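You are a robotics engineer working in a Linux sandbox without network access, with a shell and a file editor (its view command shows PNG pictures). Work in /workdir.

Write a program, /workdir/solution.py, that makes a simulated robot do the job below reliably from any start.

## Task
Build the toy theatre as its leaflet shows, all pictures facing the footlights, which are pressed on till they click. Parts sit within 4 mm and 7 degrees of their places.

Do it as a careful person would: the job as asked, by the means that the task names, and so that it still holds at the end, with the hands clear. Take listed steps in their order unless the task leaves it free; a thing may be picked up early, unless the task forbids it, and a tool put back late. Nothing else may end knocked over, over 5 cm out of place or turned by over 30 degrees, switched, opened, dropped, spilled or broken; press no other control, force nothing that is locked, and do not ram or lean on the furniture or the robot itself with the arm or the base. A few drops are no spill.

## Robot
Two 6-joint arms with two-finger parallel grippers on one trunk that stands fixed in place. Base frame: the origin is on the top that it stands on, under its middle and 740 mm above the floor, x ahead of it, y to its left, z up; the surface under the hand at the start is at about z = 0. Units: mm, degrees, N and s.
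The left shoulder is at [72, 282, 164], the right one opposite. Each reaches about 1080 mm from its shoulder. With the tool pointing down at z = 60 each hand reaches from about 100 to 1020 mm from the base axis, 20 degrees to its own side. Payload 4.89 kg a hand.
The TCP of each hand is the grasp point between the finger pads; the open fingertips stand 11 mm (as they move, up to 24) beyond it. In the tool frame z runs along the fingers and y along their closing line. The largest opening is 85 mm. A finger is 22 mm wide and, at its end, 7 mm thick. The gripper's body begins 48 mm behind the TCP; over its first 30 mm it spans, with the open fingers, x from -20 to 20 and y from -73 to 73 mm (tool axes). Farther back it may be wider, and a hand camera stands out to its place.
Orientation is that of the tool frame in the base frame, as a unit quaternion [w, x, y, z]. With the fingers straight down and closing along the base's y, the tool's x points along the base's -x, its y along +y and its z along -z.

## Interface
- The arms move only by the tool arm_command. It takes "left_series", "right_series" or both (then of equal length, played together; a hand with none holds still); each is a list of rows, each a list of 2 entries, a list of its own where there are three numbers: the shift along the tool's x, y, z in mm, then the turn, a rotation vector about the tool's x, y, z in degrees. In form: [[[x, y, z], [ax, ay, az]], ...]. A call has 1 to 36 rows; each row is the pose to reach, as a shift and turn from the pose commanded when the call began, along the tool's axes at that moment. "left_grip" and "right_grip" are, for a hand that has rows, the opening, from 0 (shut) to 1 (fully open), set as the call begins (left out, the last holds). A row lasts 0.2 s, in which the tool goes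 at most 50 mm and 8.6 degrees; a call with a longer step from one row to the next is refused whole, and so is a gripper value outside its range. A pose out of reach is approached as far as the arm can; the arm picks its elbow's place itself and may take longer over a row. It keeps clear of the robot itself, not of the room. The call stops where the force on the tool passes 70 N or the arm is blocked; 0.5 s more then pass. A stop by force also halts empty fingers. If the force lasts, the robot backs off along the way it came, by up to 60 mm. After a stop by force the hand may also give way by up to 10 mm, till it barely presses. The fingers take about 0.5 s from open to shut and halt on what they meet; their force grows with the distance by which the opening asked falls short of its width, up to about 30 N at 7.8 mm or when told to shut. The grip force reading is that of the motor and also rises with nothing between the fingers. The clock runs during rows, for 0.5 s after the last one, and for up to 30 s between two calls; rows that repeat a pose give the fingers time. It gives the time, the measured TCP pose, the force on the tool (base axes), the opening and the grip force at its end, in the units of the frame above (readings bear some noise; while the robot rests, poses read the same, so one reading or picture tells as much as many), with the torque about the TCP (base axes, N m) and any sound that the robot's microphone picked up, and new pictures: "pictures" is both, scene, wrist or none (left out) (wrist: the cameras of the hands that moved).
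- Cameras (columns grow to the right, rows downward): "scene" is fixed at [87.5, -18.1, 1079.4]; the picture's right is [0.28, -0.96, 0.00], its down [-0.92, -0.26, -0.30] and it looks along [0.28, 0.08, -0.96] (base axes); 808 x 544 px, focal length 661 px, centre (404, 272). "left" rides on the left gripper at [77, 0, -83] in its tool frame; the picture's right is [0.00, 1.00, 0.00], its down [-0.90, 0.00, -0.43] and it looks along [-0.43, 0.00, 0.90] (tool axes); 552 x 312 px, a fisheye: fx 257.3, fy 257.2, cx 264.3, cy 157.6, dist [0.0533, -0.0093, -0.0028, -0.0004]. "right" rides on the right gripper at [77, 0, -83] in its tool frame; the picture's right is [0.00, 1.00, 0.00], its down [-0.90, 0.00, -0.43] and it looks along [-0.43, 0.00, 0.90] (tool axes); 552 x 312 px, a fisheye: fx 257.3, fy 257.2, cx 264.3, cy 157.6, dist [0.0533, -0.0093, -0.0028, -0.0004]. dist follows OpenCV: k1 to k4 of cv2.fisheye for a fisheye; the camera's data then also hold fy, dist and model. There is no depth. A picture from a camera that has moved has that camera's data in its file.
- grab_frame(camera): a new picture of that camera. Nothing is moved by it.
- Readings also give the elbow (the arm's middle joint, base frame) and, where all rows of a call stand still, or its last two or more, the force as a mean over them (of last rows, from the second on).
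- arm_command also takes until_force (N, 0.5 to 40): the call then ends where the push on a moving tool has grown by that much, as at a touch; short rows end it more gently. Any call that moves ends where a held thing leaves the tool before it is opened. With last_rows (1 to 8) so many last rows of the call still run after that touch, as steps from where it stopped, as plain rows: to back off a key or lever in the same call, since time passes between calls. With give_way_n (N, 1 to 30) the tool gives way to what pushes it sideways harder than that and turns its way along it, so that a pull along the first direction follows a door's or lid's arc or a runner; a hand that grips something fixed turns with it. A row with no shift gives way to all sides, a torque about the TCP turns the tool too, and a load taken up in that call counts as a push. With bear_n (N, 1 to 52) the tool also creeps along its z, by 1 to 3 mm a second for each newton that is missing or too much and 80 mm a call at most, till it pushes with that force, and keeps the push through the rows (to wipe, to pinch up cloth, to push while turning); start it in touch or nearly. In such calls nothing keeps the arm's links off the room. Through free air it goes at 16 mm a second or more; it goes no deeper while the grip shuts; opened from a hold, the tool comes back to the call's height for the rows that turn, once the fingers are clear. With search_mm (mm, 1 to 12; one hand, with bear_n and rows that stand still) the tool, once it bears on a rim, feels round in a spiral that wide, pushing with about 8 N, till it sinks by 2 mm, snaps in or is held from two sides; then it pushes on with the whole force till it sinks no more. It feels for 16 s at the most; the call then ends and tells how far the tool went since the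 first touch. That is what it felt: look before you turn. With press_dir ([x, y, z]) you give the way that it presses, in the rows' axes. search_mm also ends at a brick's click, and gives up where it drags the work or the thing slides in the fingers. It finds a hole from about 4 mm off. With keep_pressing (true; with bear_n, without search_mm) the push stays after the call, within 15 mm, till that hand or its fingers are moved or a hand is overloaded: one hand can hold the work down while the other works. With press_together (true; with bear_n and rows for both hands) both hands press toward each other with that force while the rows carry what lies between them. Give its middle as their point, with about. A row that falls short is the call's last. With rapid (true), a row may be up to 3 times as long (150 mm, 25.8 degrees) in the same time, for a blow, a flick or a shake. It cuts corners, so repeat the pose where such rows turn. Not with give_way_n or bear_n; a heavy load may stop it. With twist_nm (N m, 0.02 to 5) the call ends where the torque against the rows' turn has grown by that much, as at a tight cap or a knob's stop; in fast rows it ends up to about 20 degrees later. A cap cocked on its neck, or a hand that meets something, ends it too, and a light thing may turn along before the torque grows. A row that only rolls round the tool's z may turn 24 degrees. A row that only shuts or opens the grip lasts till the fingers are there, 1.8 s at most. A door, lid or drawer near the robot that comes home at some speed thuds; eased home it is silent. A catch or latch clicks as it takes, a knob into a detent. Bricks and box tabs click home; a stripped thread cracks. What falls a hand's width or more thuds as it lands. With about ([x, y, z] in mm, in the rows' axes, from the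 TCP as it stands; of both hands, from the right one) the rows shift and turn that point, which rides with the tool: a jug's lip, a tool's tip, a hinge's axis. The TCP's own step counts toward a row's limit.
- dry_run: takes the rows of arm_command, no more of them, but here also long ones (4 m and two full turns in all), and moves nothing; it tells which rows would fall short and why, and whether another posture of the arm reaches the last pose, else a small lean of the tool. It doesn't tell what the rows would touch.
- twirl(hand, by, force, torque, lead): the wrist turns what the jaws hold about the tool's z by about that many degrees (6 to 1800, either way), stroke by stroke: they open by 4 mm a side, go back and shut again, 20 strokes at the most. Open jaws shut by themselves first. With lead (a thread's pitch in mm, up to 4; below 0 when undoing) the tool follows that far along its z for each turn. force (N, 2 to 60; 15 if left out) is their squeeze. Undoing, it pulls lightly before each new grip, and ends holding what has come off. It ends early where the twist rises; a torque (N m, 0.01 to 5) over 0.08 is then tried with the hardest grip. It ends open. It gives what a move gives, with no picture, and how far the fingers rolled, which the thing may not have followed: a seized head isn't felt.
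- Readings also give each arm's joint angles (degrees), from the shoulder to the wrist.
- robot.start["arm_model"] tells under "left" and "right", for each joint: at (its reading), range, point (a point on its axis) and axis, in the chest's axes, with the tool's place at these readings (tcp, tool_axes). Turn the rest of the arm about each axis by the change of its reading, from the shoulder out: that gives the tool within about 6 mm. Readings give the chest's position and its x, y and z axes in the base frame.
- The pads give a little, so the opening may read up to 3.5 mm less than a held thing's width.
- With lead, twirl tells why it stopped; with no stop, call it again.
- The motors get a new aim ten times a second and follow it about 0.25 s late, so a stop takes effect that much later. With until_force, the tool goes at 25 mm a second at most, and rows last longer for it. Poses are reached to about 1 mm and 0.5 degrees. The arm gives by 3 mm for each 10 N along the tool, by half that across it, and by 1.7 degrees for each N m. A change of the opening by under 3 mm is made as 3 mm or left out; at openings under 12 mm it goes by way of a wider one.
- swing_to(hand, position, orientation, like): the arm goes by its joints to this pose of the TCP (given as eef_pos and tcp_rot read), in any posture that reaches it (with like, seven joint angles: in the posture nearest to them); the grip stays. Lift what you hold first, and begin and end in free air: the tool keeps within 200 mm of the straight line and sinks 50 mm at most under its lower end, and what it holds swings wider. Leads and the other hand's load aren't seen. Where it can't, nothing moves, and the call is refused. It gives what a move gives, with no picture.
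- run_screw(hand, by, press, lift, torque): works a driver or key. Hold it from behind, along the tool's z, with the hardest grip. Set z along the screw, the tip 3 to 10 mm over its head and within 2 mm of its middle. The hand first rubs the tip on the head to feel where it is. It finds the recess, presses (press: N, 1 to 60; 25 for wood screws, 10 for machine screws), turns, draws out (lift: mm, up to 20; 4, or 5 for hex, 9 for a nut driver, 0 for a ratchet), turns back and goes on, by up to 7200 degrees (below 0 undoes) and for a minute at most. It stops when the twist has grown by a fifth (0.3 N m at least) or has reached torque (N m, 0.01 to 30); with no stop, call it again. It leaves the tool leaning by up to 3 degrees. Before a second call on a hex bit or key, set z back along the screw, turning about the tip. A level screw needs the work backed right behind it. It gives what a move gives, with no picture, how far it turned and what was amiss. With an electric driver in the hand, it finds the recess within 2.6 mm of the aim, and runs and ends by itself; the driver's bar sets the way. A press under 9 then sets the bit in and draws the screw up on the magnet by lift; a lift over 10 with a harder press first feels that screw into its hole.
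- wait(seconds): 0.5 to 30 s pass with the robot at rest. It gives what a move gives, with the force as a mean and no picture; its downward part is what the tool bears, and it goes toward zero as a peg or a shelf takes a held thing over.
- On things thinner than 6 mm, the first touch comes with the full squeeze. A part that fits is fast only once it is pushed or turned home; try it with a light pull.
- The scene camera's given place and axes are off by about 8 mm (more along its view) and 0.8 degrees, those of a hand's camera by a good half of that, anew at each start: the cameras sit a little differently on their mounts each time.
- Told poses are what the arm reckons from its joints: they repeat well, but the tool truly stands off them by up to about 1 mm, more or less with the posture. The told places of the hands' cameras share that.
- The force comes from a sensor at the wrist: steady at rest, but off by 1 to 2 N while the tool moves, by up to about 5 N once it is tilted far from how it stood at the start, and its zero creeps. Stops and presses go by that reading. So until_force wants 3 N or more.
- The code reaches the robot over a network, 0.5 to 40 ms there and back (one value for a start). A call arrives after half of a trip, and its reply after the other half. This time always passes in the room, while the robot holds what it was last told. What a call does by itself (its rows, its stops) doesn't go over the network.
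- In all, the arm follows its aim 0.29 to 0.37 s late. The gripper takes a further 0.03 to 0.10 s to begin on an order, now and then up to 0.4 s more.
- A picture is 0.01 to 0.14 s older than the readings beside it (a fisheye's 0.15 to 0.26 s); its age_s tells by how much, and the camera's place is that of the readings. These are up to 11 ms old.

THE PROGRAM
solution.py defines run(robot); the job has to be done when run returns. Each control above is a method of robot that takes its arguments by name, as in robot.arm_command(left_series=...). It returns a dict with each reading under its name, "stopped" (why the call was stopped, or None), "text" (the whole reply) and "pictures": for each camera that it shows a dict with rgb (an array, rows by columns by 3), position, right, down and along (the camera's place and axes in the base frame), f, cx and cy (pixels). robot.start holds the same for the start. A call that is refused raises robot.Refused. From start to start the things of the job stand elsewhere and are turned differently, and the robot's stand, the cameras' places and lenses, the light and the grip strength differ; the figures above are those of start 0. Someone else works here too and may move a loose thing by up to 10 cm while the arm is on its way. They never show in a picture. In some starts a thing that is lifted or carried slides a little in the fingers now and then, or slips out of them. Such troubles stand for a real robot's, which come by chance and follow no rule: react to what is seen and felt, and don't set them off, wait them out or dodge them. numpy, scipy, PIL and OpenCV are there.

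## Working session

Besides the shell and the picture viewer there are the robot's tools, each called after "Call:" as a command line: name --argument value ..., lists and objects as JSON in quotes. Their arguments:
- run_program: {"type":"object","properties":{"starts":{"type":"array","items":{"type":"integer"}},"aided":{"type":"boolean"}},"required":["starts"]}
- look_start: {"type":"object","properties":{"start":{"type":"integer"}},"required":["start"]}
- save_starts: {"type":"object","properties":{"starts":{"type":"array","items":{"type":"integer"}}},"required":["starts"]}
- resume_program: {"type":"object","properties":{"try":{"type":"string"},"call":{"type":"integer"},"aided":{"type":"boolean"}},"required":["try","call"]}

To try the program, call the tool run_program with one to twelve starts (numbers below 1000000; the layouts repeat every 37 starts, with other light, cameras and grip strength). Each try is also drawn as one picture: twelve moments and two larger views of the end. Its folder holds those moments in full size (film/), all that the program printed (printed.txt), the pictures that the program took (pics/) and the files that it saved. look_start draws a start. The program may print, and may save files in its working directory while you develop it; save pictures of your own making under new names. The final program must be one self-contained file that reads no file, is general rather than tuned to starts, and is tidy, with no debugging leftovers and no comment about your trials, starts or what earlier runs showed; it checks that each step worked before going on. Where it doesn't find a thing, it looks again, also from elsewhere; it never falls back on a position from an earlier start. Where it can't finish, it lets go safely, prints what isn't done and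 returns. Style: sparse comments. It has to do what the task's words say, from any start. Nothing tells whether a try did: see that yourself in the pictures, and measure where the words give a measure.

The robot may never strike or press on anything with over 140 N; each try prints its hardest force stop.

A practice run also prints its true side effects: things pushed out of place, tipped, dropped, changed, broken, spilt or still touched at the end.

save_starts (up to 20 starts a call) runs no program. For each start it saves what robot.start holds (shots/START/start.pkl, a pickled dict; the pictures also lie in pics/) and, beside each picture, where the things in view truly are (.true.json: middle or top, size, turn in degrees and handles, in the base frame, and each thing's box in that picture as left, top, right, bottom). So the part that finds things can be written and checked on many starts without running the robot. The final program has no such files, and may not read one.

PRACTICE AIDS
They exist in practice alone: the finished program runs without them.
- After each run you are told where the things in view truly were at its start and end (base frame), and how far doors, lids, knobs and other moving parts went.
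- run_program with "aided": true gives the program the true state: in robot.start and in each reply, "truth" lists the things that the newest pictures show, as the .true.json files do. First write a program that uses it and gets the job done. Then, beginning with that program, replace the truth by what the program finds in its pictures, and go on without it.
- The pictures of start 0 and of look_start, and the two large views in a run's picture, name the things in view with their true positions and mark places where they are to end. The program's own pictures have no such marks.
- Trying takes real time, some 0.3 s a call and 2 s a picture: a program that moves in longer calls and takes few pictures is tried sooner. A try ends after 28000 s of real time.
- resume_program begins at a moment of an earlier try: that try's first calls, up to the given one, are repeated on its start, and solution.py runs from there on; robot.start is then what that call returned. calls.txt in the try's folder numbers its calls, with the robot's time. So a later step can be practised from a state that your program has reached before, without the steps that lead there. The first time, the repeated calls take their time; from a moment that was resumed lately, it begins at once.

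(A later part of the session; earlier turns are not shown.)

```bash
cd /workdir && cat src/g_find.py src/i_grasp.py
```

```text
# ---------------------------------------------------------------- finding things on the desk

CELL = 2.0
PLAN = np.stack(np.meshgrid(np.arange(-30, 762, CELL), np.arange(-660, 720, CELL), indexing="ij"), -1)
SHADES = {"stage": lambda r, b, _: (r > 0.24) & (r < 0.55) & (b < -0.07) & (r + b > 0.03),
          "board": lambda r, b, _: (r > 0.12) & (r < 0.33) & (b < -0.16) & (b > -0.48) & (r + b < 0.02),
          "desk": lambda r, b, _: (np.abs(r) < 0.04) & (np.abs(b) < 0.045),
          "paper": lambda r, b, light: (r > 0.035) & (r < 0.13) & (b > -0.11) & (light > np.median(light) + 0.1),
          "red": lambda r, b, _: (r > 0.62) & (b > -0.35)}


def balance(views):
    """Learn a camera's colour cast from the bare desk."""
    P = np.dstack([PLAN, 0 * PLAN[..., 0]])[60:290:4, 130:560:4].reshape(-1, 3)
    tints = np.vstack([np.column_stack(view.colours(P[seen(view, P)])[:2]) for view in views])
    middle = np.zeros(2)
    for width in (0.1, 0.06, 0.04):
        middle = np.median(tints[np.linalg.norm(tints - middle, axis=1) < width], 0)
    views[0].cast += middle


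def plan_view(view, z, blockers=(), plan=PLAN):
    """The picture's colours laid over the plan at the height z, and where it shows that height."""
    P = np.dstack([plan, z + 0 * plan[..., 0]])
    few = P[1::3, 1::3]
    shown = seen(view, few.reshape(-1, 3), blockers).reshape(few.shape[:2]) & (np.linalg.norm(few - view.T[:3, 3], axis=2) < 700)
    return view.colours(P), np.kron(shown, np.ones((3, 3), np.float32))


def shade_plan(views, shade, z, blockers=()):
    """From 1 where all pictures show that shade to -1 where none does; 0 where nothing is seen."""
    layers = [plan_view(view, z, blockers) for view in views]
    votes = sum(shown * (2.0 * SHADES[shade](*colours) - 1) for colours, shown in layers)
    return (votes / np.maximum(sum(shown for _, shown in layers), 1)).astype(np.float32)


def match(plan, inside, around, yaws, ahead=0.0):
    """Best pose of a patch of half sizes `inside` within a rim `around`, and how well it fits (1 at most)."""
    small = cv2.resize(plan, None, fx=0.5, fy=0.5, interpolation=cv2.INTER_AREA)
    n = math.ceil(math.hypot(*around) / (2 * CELL))
    offsets = 2 * CELL * np.stack(np.meshgrid(*[np.arange(-n, n + 1)] * 2, indexing="ij"), -1)
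    best = (-1.0, None)
    for yaw in yaws:
        own = offsets @ turn(Z, yaw)[:2, :2]
        core = (np.abs(own) <= inside).all(2)
        rim = (np.abs(own + (ahead, 0)) <= around).all(2) & ~core
        score = cv2.filter2D(small, -1, (core / core.sum() - rim / rim.sum()).astype(np.float32) / 2, borderType=cv2.BORDER_CONSTANT)
        i, j = np.unravel_index(score.argmax(), score.shape)
        if score[i, j] > best[0]:
            best = float(score[i, j]), flat(*PLAN[2 * i, 2 * j] + CELL / 2, yaw)
    return best[::-1]


def blank(plan, T, half):
    """The plan without a patch."""
    own = np.abs((PLAN - T[:2, 3]) @ T[:2, :2])
    return np.where((own < half).all(2), np.float32(-1), plan)


def knob_plan(views, solid, z, blockers=(), plan=PLAN):
    """How much each spot looks like a footlight or a finial, over the pictures that show it."""
    disc = cv2.getStructuringElement(cv2.MORPH_ELLIPSE, (7, 7)).astype(np.float32)
    total, count = 0.0, 0.0
    for view in views:
        colours, shown = plan_view(view, z, blockers, plan)
        r, b, light = (cv2.filter2D(c.astype(np.float32), -1, disc / disc.sum()) for c in colours)
        if solid is FOOTLIGHT:
            value, fits = light, (r > 0.01) & (r < 0.17) & (b > -0.22) & (b < 0.02)
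        else:
            value, fits = -b, (r > 0.1) & (r < 0.45) & (b < -0.38)
        ring = np.array([ndimage.shift(value, 11 * turn(Z, 22.5 * k)[:2, 0], order=0, mode="nearest") for k in range(16)])
        around = np.maximum(np.sort(ring, 0)[-5], np.minimum(ring[:8], ring[8:]).max(0))
        bare = ndimage.uniform_filter(1.0 * sum(SHADES[k](*colours) for k in ("desk", "board", "stage")), 27)
        total = total + shown * fits * np.tanh(np.maximum(value - around, 0) / 0.35) * np.clip(2 * bare, 0.3, 1)
        count = count + shown
    return ndimage.gaussian_filter(total / (count + 0.6), 1.2)


def peaks(plan, least, most=8):
    top = np.argwhere((plan == ndimage.maximum_filter(plan, 11)) & (plan > least))
    return sorted(map(tuple, top), key=lambda k: -plan[k])[:most]


def floor_at(P, supports):
    """Height of what lies under these points."""
    z = np.zeros(P.shape[:-1])
    for B, half in supports:
        z = np.where((np.abs((P[..., :2] - B[:2, 3]) @ B[:2, :2]) < half[:2]).all(-1), np.maximum(z, B[2, 3] + half[2]), z)
    return z


def stencil(view, solid):
    """The view with a picture that is white where it shows the part's colour."""
    r, b, _ = view.colours()

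    def above(value, level, width):
        return np.clip(0.5 + (value - level) / width, 0, 1)

    if solid is FOOTLIGHT:
        white = np.maximum(above(r - b, 0.085, 0.1), above(view.rgb[..., 1], 246, 8)) * above(b - r, -0.33, 0.14) * above(r, 0, 0.04)
    else:
        white = above(-b, 0.5, 0.25) * above(r, 0.05, 0.1) * above(-r, -0.5, 0.1)
    out = copy.copy(view)
    out.rgb = np.dstack([100 + 60 * white] * 3).astype(np.float32)
    return out


def silhouette(view, solid, T, corner, size):
    mask = np.zeros((size, size), np.uint8)
    for _, uv in solid.hulls(view, T):
        cv2.fillConvexPoly(mask, np.round((uv - corner) * 16).astype(np.int32), 255, cv2.LINE_AA, 4)
    return cv2.GaussianBlur(mask.astype(np.float32) / 255, (0, 0), 0.7) ** 3


def hole_seen(views, T):
    """Above 0 if a footlight's dark hole shows where this pose has it, below 0 if it shows elsewhere or is missing."""
    votes = []
    for view in views:
        C = view.T
        light = cv2.GaussianBlur(np.log(view.rgb[..., 1] + 3), (0, 0), 0.8)
        size = int(9 * view.f[0] / norm(T[:3, 3] - C[:3, 3])) | 1
        pits = cv2.morphologyEx(light, cv2.MORPH_BLACKHAT, cv2.getStructuringElement(cv2.MORPH_ELLIPSE, (size, size)))
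        facing = unit(T[:3, 3] - C[:3, 3]) @ T[:3, 2]
        spot = rings([(1.2, 0 if facing > 0 else FOOTLIGHT.height - 1)], 6)
        dark = min(view.sample(view.project(apply(T, spot)), pits).max() / 0.3, 1)
        if abs(facing) > 0.35:
            votes.append(dark - 0.5 if facing > 0 else min(0, 0.5 - dark))
    return sum(votes) / len(views)


def fit_knob(views, solid, near, supports, blockers, span=30):
    """Pose of a footlight or finial near a point, how well its outline fits, and its lead over a different pose."""
    stencils = [stencil(view, solid) for view in views]
    steps = np.arange(-span, span + 1.0)
    grid = np.stack(np.meshgrid(near[0] + steps, near[1] + steps), -1).reshape(-1, 2)
    floors = np.unique(np.vstack([np.column_stack([grid, floor_at(grid + d, supports)])
                                  for d in itertools.product((-3, 3), repeat=2)]), axis=0)
    half = shift(0, 0, solid.height / 2)
    tilts = {0: 1, 88: 16} if solid is FINIAL else {0: 1, 90: 16, 139: 10, 180: 1}
    guesses = []
    for tilt, count in tilts.items():
        for k in range(count):
            R = turn(Z, 360 * k / count) @ turn(Y, tilt) @ inv(half)
            middles = floors - apply(R, solid.points)[:, 2].min() * Z
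            cover = -0.1 * (np.linalg.norm(middles[:, :2] - near[:2], axis=1) / span) ** 2
            for view in stencils:
                scale = view.f[0] / norm(near - view.T[:3, 3])
                n = int(22 * scale)
                mask = silhouette(view, solid, shift(near) @ R, view.project(near) - n, 2 * n + 1)
                score = cv2.filter2D((view.rgb[..., 0] - 130) / 30, -1, mask)
                cover = cover + view.sample(view.project(middles), score) / (17 * solid.height * scale ** 2) / len(views)
            guesses.append((cover.max(), shift(middles[cover.argmax()]) @ R))
    found = []
    for cover, T in sorted(guesses, key=lambda g: -g[0])[:12]:
        for reaches in ((3, 2), (2,)):
            T, _ = refine(views, T, solid.rows, blockers, (2, 2, 0.25, 3, 3), reaches,
                          lambda x, y, z, a, b, T=T: inv(T) @ shift(x, y, z) @ T @ half @ twist([0, 0, 0, a, b, 0]) @ inv(half))
        fit = agreement(views, solid, T, blockers)
        found.append((fit + 0.5 * cover + (0.3 * hole_seen(views, T) if solid is FOOTLIGHT else 0), fit, T))
    score, fit, T = max(found, key=lambda f: f[0])
    return T, fit, score - max([f[0] for f in found if angle(f[2][:3, 2], T[:3, 2]) > 35], default=0)


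def agreement(views, solid, T, blockers):
    """From 0 to 1: how well the pictures bear out the part's outline."""
    scores = [np.zeros(1)]
    for view in views:
        rows = solid.rows(view, T)
        rows = rows[seen(view, apply(T, rows[:, :3]), blockers)] if len(rows) else rows
        if len(rows):
            uv, _, strength = trace(view, view.T, T, rows, 2)
            miss = np.linalg.norm(uv - view.project(apply(T, rows[:, :3])), axis=1)
            scores.append(np.minimum(strength / 0.15, 1) * np.exp(-0.5 * (miss / 0.8) ** 2))
    return float(np.concatenate(scores).mean())


def coverage(views, solid, T, blockers):
    """For each view, how much of the part's silhouette shows its colour, and how much of a ring around that."""
    shares = []
    for view in views:
        middle = apply(T, (0, 0, solid.height / 2))
        scale = view.f[0] / norm(middle - view.T[:3, 3])
        n = int(30 * scale)
        corner = view.project(middle) - n
        uv = corner + np.stack(np.meshgrid(*[np.arange(2 * n + 1)] * 2), -1)
        outside = ndimage.distance_transform_edt(silhouette(view, solid, T, corner, 2 * n + 1) < 0.3) / scale
        P = view.T[:3, 3] + view.rays(uv) * (view.f[0] / scale - 10)
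        shown = seen(view, P.reshape(-1, 3), blockers).reshape(outside.shape)
        white = (stencil(view, solid).sample(uv)[..., 0] - 100) / 60
        shares.append([white[k].sum() / max(k.sum(), 30) for k in (shown & (outside == 0), shown & (outside > 2.5) & (outside < 10))])
    return np.array(shares).T


# ---------------------------------------------------------------- taking footlights and finials

OPEN = 28.0
SAFE_TILT = {FOOTLIGHT: 28, FINIAL: 12}


def pinch(solid, T, yaw, lean, tip_over=0.0):
    """Tool pose on the part's waist, and by how much the pads cover that.

    The pads stay off the floor, also once the hand has tipped the part over by that angle."""
    R = down((0, 0, 0), yaw, lean)
    x, y, z = R[:3, :3].T
    P = apply(T, solid.points)
    waist = np.vstack([apply(T, np.outer(solid.waist, Z)) + k * np.cross(y, T[:3, 2]) for k in (-2, 2)])
    across = np.arange(-10, 10.1, 0.5)
    tips = waist.mean(0) + np.outer(across, x)
    tips += np.outer(np.min([(tips @ up - 11 * abs(up @ x) - (P @ up).min() - 1.3) / -(up @ z)
                             for up in (Z, apply(turn(y, -tip_over), Z))], 0), z)
    offsets = tips[:, None] - waist
    cover = np.minimum(np.minimum(11 - np.abs(offsets @ x), offsets @ z), 4).mean(1) - 0.02 * np.abs(across)
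    return shift(tips[cover.argmax()] - tip_z(16) * z) @ R, float(cover.max())


def knob_grasps(solid, T):
    """Ways to take the part by its waist: cost, tool pose, opening, and the lean for setting it down (None: fit it at once)."""
    axis, tilt = T[:3, 2], angle(T[:3, 2], Z)
    heading = math.degrees(math.atan2(axis[1], axis[0]))
    yaws = (heading, heading + 180) if 5 < tilt < 175 else range(0, 360, 15)
    options = []
    for yaw, lean in itertools.product(yaws, (0, -10, 10, -20, 20, -30, 30, 45, 60)):
        if tilt < 1 and lean == 0:
            G = pinch(solid, T, yaw, 0)[0]
            options += [(abs(x) / 4 - 5, G @ shift(x, 0, 0), OPEN, None) for x in (0, -4, 4)]
            continue
        signed = math.degrees(math.atan2(axis @ turn(Z, yaw)[:3, 0], axis[2]))
        choices = []
        for release in {lean, *range(-30, 66, 5)}:
            after = abs(wrap(signed + release - lean))
            if after <= SAFE_TILT[solid]:
                cost = 2 * after / SAFE_TILT[solid]
            elif tilt > 110 and 75 < after < 102:
                cost = 10 + abs(after - 90) / 10
            else:
                continue
            G, cover = pinch(solid, T, yaw, lean, release - lean)
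            if cover > 1.2:
                choices.append((cost + 1.5 * (4 - cover) + (abs(lean) + abs(release)) / 60, G, OPEN, release))
        options += sorted(choices, key=lambda option: option[0])[:2]
    return sorted(options, key=lambda option: option[0])


def rough_grasps(solid, T, rooms=(11, 6)):
    """Ways to take the part from any side, only to move it into the open; the fingers open by `rooms` more than it needs."""
    P = apply(T, solid.points)
    middle, floor = apply(T, (0, 0, solid.height / 2)), P[:, 2].min()
    options = []
    for yaw, lean, x, room in itertools.product(range(0, 360, 15), (0, 15, -15, 30, 45, 60), (0, -4, 4, -7, 7), rooms):
        R = down((0, 0, 0), yaw, lean)
        span, askew = np.ptp(P @ R[:3, 1]), abs(T[:3, 2] @ R[:3, 1])
        tip = middle + x * R[:3, 0]
        tip += R[:3, 2] * (tip[2] - 11 * abs(R[2, 0]) - floor - 1.3) / -R[2, 2]
        if (tip - middle) @ R[:3, 2] > 2.5 and not (solid is FINIAL and 0.55 < askew < 0.95):
            cost = abs(lean) / 30 + abs(x) / 3 + 4 * min(askew, 0.3 + math.sqrt(1.001 - askew ** 2)) - room / 3
            options.append((cost, shift(tip - tip_z(span) * R[:3, 2]) @ R, round(span + room), lean))
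    return sorted(options, key=lambda option: option[0])
```

```bash
cd /workdir && cat src/h_desk.py
```

```text
# ---------------------------------------------------------------- the desk

LEAFLET = [box((0, -210, -3), (297, 210, 0), turn(Y, -55)), box((15, -185, 0), (180, 185, 20)), box((60, -185, 0), (180, 185, 80))]
BASES = {"stage": ("stage", DECK, (98, 112), STAGE_ROWS, STAGE_BOXES),
         **{name: ("board", BOARD, (140, 160), BOARD_ROWS, boxes) for name, boxes in RACK_BOXES.items()}}
OVERVIEWS = {"right": [((330, -170, 300), 25), ((470, -270, 330), 12)],
             "left": [((470, 430, 330), 15), ((360, 520, 300), 32), ((370, 330, 290), 40), ((330, 130, 300), 32), ((470, 130, 330), 20)]}
PARKS = {"left": [down((420, 380, 300)), down((380, 560, 330)), down((250, 740, 330), 60), down((-20, 800, 330), 90)],
         "right": [down((400, -280, 300))]}


class Desk(Room):
    """The room as the hand cameras find it."""

    def __init__(self, rig):
        super().__init__(rig)
        self.poses, self.shapes, self.under = {}, {}, {}
        self.leads = {FOOTLIGHT: [], FINIAL: [], HEADER: []}
        self.count = itertools.count()

    def put(self, name, T, boxes=None, on=None):
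        """Note where a thing is; what stands on it goes along."""
        for rider in [other for other, base in self.under.items() if base == name]:
            self.put(rider, T @ inv(self.poses[name]) @ self.poses[rider], on=name)
        self.shapes[name] = boxes or self.shapes[name]
        self.poses[name], self.things[name], self.under[name] = T, moved(T, self.shapes[name]), on

    def remove(self, name):
        for table in (self.things, self.poses, self.under):
            table.pop(name, None)
        for leads in self.leads.values():
            leads[:] = [lead for lead in leads if lead[2] != name]

    def supports(self):
        return self.things["stage"][:1] + self.things["panels"] + self.things["figures"]

    def solids(self, without=()):
        """The boxes that block a view, sunk a little so that they leave what lies on them in sight."""
        return moved(shift(0, 0, -2.5), self.boxes([*without, "walls", *(name for name in self.things if name.startswith("loose"))]))

    def park(self, hand, goal=None):
        goal = PARKS[hand.name][0] if goal is None else goal
        if norm(hand.T[:3, 3] - goal[:3, 3]) > 10 and not self.go(hand, goal):
            raise Blocked(f"the {hand.name} hand finds no way aside")

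    def look(self, hand, goal, **options):
        """The hand's view from there, or None if it has no way there."""
        return hand.view() if self.go(hand, goal, look=True, **options) else None

    def survey(self):
        """Find the stage, the racks and the leaflet, calibrate both cameras on the stage and note the loose parts."""
        hands = (self.rig.right, self.rig.left)
        for hand in hands:
            p = hand.T[:3, 3]
            hand.line(down((min(p[0], 480), p[1], 330)))
        views = []
        for yaw in (0, 20):
            for hand in hands:
                own = [self.look(hand, down(p, yaw, lean)) for p, lean in OVERVIEWS[hand.name]]
                own = [view for view in own if view]
                balance(own)
                views += own
                self.park(hand)
            if self.lay_out(views):
                break
        else:
            raise Blocked("the stage and the racks are not found")
        self.travel = 150.0
        for hand in hands:
            self.calibrate(hand, [view for view in views if view.mount is hand.mount])
        for name in RACK_BOXES:
            self.put(name, settle(views, self.poses[name], BOARD_ROWS, self.solids([name]))[0])
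        self.notice(views)

    def lay_out(self, views):
        yaws = range(-30, 31, 3)
        stage, score = match(shade_plan(views, "stage", DECK), (98, 112), (112, 126), yaws)
        boards = shade_plan(views, "board", BOARD)
        first, _ = match(boards, (140, 160), (156, 176), yaws)
        second, other = match(blank(boards, first, (140, 160)), (140, 160), (156, 176), yaws)
        paper = cv2.morphologyEx(shade_plan(views, "paper", 0), cv2.MORPH_CLOSE, np.ones((51, 51), np.uint8))
        leaflet, third = match(paper, (30, 214), (44, 240), range(-12, 13, 2), ahead=14)
        if min(score, other, third) < 0.4:
            return False
        for name, T in zip(BASES, [stage] + sorted((first, second), key=lambda T: -T[1, 3])):
            self.put(name, settle(views, T, BASES[name][3])[0], BASES[name][4])
        for name, (part, rack, place) in STORED.items():
            self.put(name, self.poses[rack] @ shift(*place, BOARD), part.boxes, rack)
        self.put("leaflet", leaflet @ shift(-30, 0, 0), LEAFLET)
        back, right = self.poses["leaflet"][0, 3] + 172, self.poses["figures"][1, 3] - 325
        self.things["walls"] = [box((back, -1200, 0), (back + 300, 1200, 1200)), box((-900, right - 300, 0), (back, right, 1200))]
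        return True

    def calibrate(self, hand, views):
        side = math.copysign(1, hand.base[1])
        for _ in range(3):
            middle = apply(self.poses["stage"], (0, 0, DECK))
            for azimuth, elevation, reach in ((90, 64, 180), (0, 70, 220), (-90, 64, 170), (-170, 70, 190)):
                goals = [looking_at(middle, side * azimuth * k, elevation + up, reach + 4 * up) for k in (1, 0.7) for up in (0, 10)]
                views = views + list(itertools.islice(filter(None, (self.look(hand, goal) for goal in goals)), 1))
            mount, stage, share = calibrate(views, self.poses["stage"], self.solids(["stage"]))
            if share > 0.8:
                hand.mount[:] = mount
                self.put("stage", stage)
                return self.park(hand)
            self.relocate(hand, "stage")
            views = []
        raise Blocked(f"the {hand.name} camera does not make out the stage")

    def marks(self, view, base):
        """The edges that the view shows of the stage or a rack and of the parts on it, in its axes."""
        T, groups = self.poses[base], [(base, BASES[base][3])]
        groups += [(base, rows) for name, rows in RACK_HOLES.items() if STORED[name][1] == base != self.under.get(name)]
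        groups += [(name, carried(inv(T) @ self.poses[name], part.rows(view, self.poses[name])))
                   for name, part in PARTS.items() if self.under.get(name) == base and not (base == "stage" and name in FLATS)]
        return np.vstack([rows[seen(view, apply(T, rows[:, :3]), self.solids([name]))] for name, rows in groups])

    def refit(self, view, name):
        """Fit the stage or a rack to the view; returns how well that bears out."""
        rows = self.marks(view, name)
        T, _ = refine([view], self.poses[name], rows, reaches=(5, 3, 2, 2))
        self.put(name, T)
        return bears_out(view, T, rows)

    def approach(self, hand, name, hover, target, **options):
        """Come down to `hover` over the stage or a rack, checking its place from above first. Poses are in its axes."""
        top = max(skin(self.things[thing], 500)[:, 2].max() for thing in self.under if name in (thing, self.under[thing]))
        rise = max(0, top + 8 - apply(hover, skin(hand.load + gripper_boxes(hand.width), 500))[:, 2].min())
        for least in (0.5, 0.25, 0.25, 0.25):
            T, placed = self.poses[name], True
            if norm(untwist(inv(T @ hover) @ hand.T)) > 12:
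                goals = [shift(x, 0, k * rise) @ T @ hover for x, k in ((40, 1), (0, 1), (0, 0.6), (0, 0))[name != "stage":]]
                if not any(self.go(hand, goal, then=[T @ target], floor=goal[2, 3], look=True, **options) for goal in goals):
                    return False
                placed = self.refit(hand.view(), name) > least
                if placed:
                    hand.line(shift(0, 0, hand.aim[2, 3] - hover[2, 3]) @ self.poses[name] @ hover, step=20)
            if placed:
                if hand.line(self.poses[name] @ hover, step=5, until_force=10, look=True):
                    raise Blocked("the hand meets something on its way")
                if self.refit(hand.view(), name) > least:
                    return True
            self.relocate(hand, name)
        raise Blocked(f"the place of the {name} stays unclear")

    def confirm(self, hand, name, part):
        """Whether the part just fitted shows in its place, in the hand's view or else from another side."""
        self.refit(hand.view(), "stage")
        others = self.close_views(apply(self.poses[name], (0, 0, part.height / 2)), (0, 45, -45, 90, -90, 180), ((55, 200), (70, 260)))
        return any(refine([view], self.poses[name], part.rows, self.solids([name]), (1, 1, 0.5, 1, 1, 0.5), (4, 2.5, 2), any_way)[1] > 0.55
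                   for view in itertools.chain([hand.view()], itertools.islice(others, 2)))

    def relocate(self, hand, name):
        """Find the stage or a rack anew near its last place."""
        shade, z, half, _, _ = BASES[name]
        old, views = self.poses[name], []
        hand.line(shift(0, 0, max(0, 270 - hand.aim[2, 3])) @ hand.aim)
        for azimuth in (0, 40, -40, 90, -90):
            view = self.look(hand, looking_at(old[:3, 3], azimuth, 78, 400))
            if view:
                views.append(view)
                plan = shade_plan(views, shade, z)
                for other in set(RACK_BOXES) - {name}:
                    plan = blank(plan, self.poses[other], (140, 160))
                for guess in (match(plan, half, np.add(half, 15), yaw_of(old) + np.arange(-45, 46, 3))[0], old):
                    self.put(name, guess)
                    self.put(name, settle([view], guess, self.marks(view, name))[0])
                    if self.refit(view, name) > 0.5:
                        return
                self.put(name, old)
        raise Blocked(f"the {name} cannot be found again")

    def notice(self, views, solids=(FOOTLIGHT, FINIAL, HEADER)):
        """Note where these views suggest loose parts."""
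        floor = floor_at(PLAN, self.supports())
        known = self.solids(BASES) + self.things["walls"] + self.things["stage"][1:]
        P = np.dstack([PLAN, floor + 6]).reshape(-1, 3)
        free = np.minimum(distance(P, known), distance(P, self.things["leaflet"]) - 6).reshape(floor.shape)
        for solid in solids:
            if solid is HEADER:
                if "header" in self.things:
                    continue
                plan = blank(shade_plan(views, "red", 15, self.solids(BASES)), self.poses["stage"], (106, 120))
                T, score = match(np.where(free > 6, plan, np.float32(-1)), (12, 110), (28, 126), range(0, 180, 4))
                found = [(score + 0.1, T)] if score > 0.1 else []
            else:
                plan = knob_plan(views, solid, floor + solid.height / 2 + 1, self.solids()) * (free > 8)
                found = [(plan[k], shift(*PLAN[k], floor[k])) for k in peaks(plan, 0.12)]
            for score, T in found:
                self.lead(solid, score, T)

    def lead(self, solid, score, T):
        """Keep a place where a part may be, unless a close look there has shown none. Returns its name."""
        same = [lead for lead in self.leads[solid] if norm((lead[1] - T)[:2, 3]) < 14]
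        if same and (same[0][0] < 0 or same[0][0] > score) and score < 1:
            return same[0][2]
        for lead in same:
            self.remove(lead[2])
        name = f"loose {solid.name} {next(self.count)}"
        self.leads[solid].append((score, T, name))
        if score > 0.33:
            self.put(name, T, solid.boxes)
        return name

    def find(self, solid, near):
        """Pose and name of a loose part, and whether it is in plain sight; the desk is searched outward from `near` if need be."""
        sweep = self.sweep(near)
        least = 0.33
        while True:
            score, T, name = max(self.leads[solid], key=lambda lead: lead[0], default=(0, None, None))
            if score < least:
                view = next(sweep, None)
                if view:
                    self.notice([view], [solid])
                    least = max(0.2, least - 0.015)
                elif least > 0.12:
                    least = 0.12
                else:
                    self.leads[solid].clear()
                    raise Blocked(f"no loose {solid.name} is found")
                continue
            found, plain, views = self.inspect_header(T) if solid is HEADER else self.inspect_knob(solid, T)
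            self.remove(name)
            if found is not None:
                return found, self.lead(solid, 1.0, found), plain
            self.leads[solid].append((-1.0, T, name))
            if views:
                self.notice(views, [solid])

    def hand_for(self, p):
        """The hand on that side, with the other one parked."""
        hand = self.rig.left if p[1] > self.poses["stage"][1, 3] - 110 else self.rig.right
        self.park(self.rig.other(hand))
        return hand

    def sweep(self, near):
        """Views of the whole desk, first from above and then aslant, the nearest to a point first."""
        back, middle = self.poses["leaflet"][0, 3], self.poses["stage"][1, 3]
        spots = [np.array([x, middle + y, 0]) for x in np.linspace(150, back + 70, 3) for y in range(-450, 451, 225)]
        spots = [np.r_[near[:2], 0]] + sorted(spots, key=lambda p: norm(p[:2] - near[:2]) + 300 * (abs(p[1] - near[1]) > 340))
        for elevations, azimuths in (((75, 60), (0, -45, 45, -90, 90, 180)), ((45, 58), (-90, 90, 180, -135, 135, 45, -45))):
            for p in spots:
                hand = self.hand_for(p)
                gaps = self.gauge(hand)
                goals = [looking_at(p, azimuth, elevation, 310) for elevation in elevations for azimuth in azimuths]
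                views = (self.look(hand, goal) for goal in goals if self.fits(hand, goal, gaps))
                yield from itertools.islice(filter(None, views), 1)

    def close_views(self, p, azimuths, ranges):
        """Views of a point, each from a new side."""
        hand, taken = self.hand_for(p), []
        gaps, solids = self.gauge(hand), self.solids()
        for elevation, reach in ranges:
            for azimuth in azimuths:
                goal = looking_at(p, azimuth, elevation, reach)
                if (all(abs(wrap(azimuth - other)) > 44 for other in taken) and self.fits(hand, goal, gaps)
                        and not hidden((goal @ CAMERA)[:3, 3], p + 3 * Z[None], solids)[0]):
                    view = self.look(hand, goal)
                    if view:
                        taken.append(azimuth)
                        yield view

    def inspect_knob(self, solid, guess):
        """The pose of a footlight or finial there, or None; one that is partly hidden is taken to be upright."""
        p, half = guess[:3, 3].copy(), shift(0, 0, solid.height / 2)
        p[2] = floor_at(p, self.supports()) + solid.height / 2
        views = []
        for view in self.close_views(p, (0, -90, 90, 180, -45, 45, -135, 135), ((55, 160), (65, 190), (42, 190), (45, 240), (70, 260))):
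            views.append(view)
            if len(views) > 1:
                T, fit, lead = fit_knob(views, solid, p, self.supports(), self.solids())
                cover, spill = coverage(views, solid, T, self.solids())
                if cover.max() < 0.2 or spill.mean() > 0.32:
                    return None, False, views
                if (fit > 0.7 and lead > 0.2) or len(views) == 4:
                    break
                p[:2] = (T @ half)[:2, 3]
        if len(views) > 1 and fit > 0.42 and cover.mean() > 0.6:
            tilt = angle(T[:3, 2], Z)
            rest = min((0, 88 if solid is FINIAL else 90, 180), key=lambda a: abs(a - tilt))
            if abs(rest - tilt) < 12:
                T = shift((T @ half)[:3, 3]) @ turn(Z, math.degrees(math.atan2(T[1, 2], T[0, 2]))) @ turn(Y, rest) @ inv(half)
            return T, True, views
        if len(views) > 1 and np.sort(cover)[-2:].mean() > 0.25 and spill.mean() < 0.06:
            return shift(*(T @ half)[:2, 3], p[2]) @ inv(half), False, views
        return None, False, views

    def inspect_header(self, guess):
        """The header's pose with its painted side at -x, or None."""
        azimuths = yaw_of(guess) + np.array([0, 180, 45, -135, -45, 135, 90, -90])
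        views = []
        for view in self.close_views(guess[:3, 3] + 20 * Z, azimuths, ((58, 200), (70, 240), (45, 260))):
            views.append(view)
            if len(views) > 1:
                T, share = self.fit_header(views, guess)
                side = painted_side(views, T, self.solids())
                ends = apply(T, [(x, y, BEAM) for x in (-7, 7) for y in (-106, -88, 88, 106)])
                red = np.concatenate([SHADES["red"](*v.colours(ends))[seen(v, ends, self.solids())] for v in views])
                if share > 0.6 and abs(side) > 0.3 and red.sum() > 0.6 * len(red):
                    return T @ turn(Z, 0 if side > 0 else 180), True, views
                if len(views) == 4 or share < 0.3:
                    break
        return None, False, views

    def fit_header(self, views, guess):
        best, solids = (guess, 0.0), self.solids()
        rest = (lambda T: T) if guess[2, 3] > 100 else (lambda T: laid(T, self.supports()))
        for offset in ((0, 0, 0), (0, 10, 0), (0, -10, 0), (0, 0, 5), (0, 0, -5), (7, 0, 0), (-7, 0, 0), (0, 20, 0), (0, -20, 0),
                       *itertools.product((-7, 7), (0,), (-4, 4))):
            T = guess @ flat(*offset)
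            for reaches in ((10, 7, 4), (4, 2.5)):
                T, _ = refine(views, rest(T), HEADER.rows, solids, (6, 6, 3), reaches)
            best = max(best, refine(views, rest(T), HEADER.rows, solids, (2, 2, 1, 1, 1, 1), (3, 2, 2), any_way), key=lambda fit: fit[1])
            if best[1] > 0.8:
                break
        return best


def laid(T, supports):
    """The header's pose when it rests there on what lies under it."""
    T = flat(*T[:2, 3], yaw_of(T))
    s = np.linspace(-110, 110, 111)
    floor = np.max([floor_at(apply(T, np.column_stack([x + 0 * s, s, 0 * s])), supports) for x in (-3, 3)], 0)
    z, slope = min(((floor - k * s).max() + abs(k), k) for k in np.linspace(-0.25, 0.25, 251))
    return T @ shift(0, 0, z) @ turn(X, math.degrees(math.atan(slope)))


def painted_side(views, T, blockers):
    """Toward 1 if the crest's painted face is at -x of this pose, toward -1 if it is at +x."""
    votes = []
    for view in views:
        eye = unit(apply(inv(T), view.T[:3, 3]))
        P = apply(T, [(math.copysign(2, eye[0]), y, z) for y in range(-42, 43, 4) for z in (23, 26, 29)])
        P = P[seen(view, P, blockers)]
        if abs(eye[0]) > 0.25 and len(P) > 20:
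            votes.append(-math.copysign(1, eye[0]) * np.clip((np.median(view.colours(P)[0]) - 0.55) / 0.2, -1, 1))
    return float(np.mean(votes)) if votes else 0.0
```

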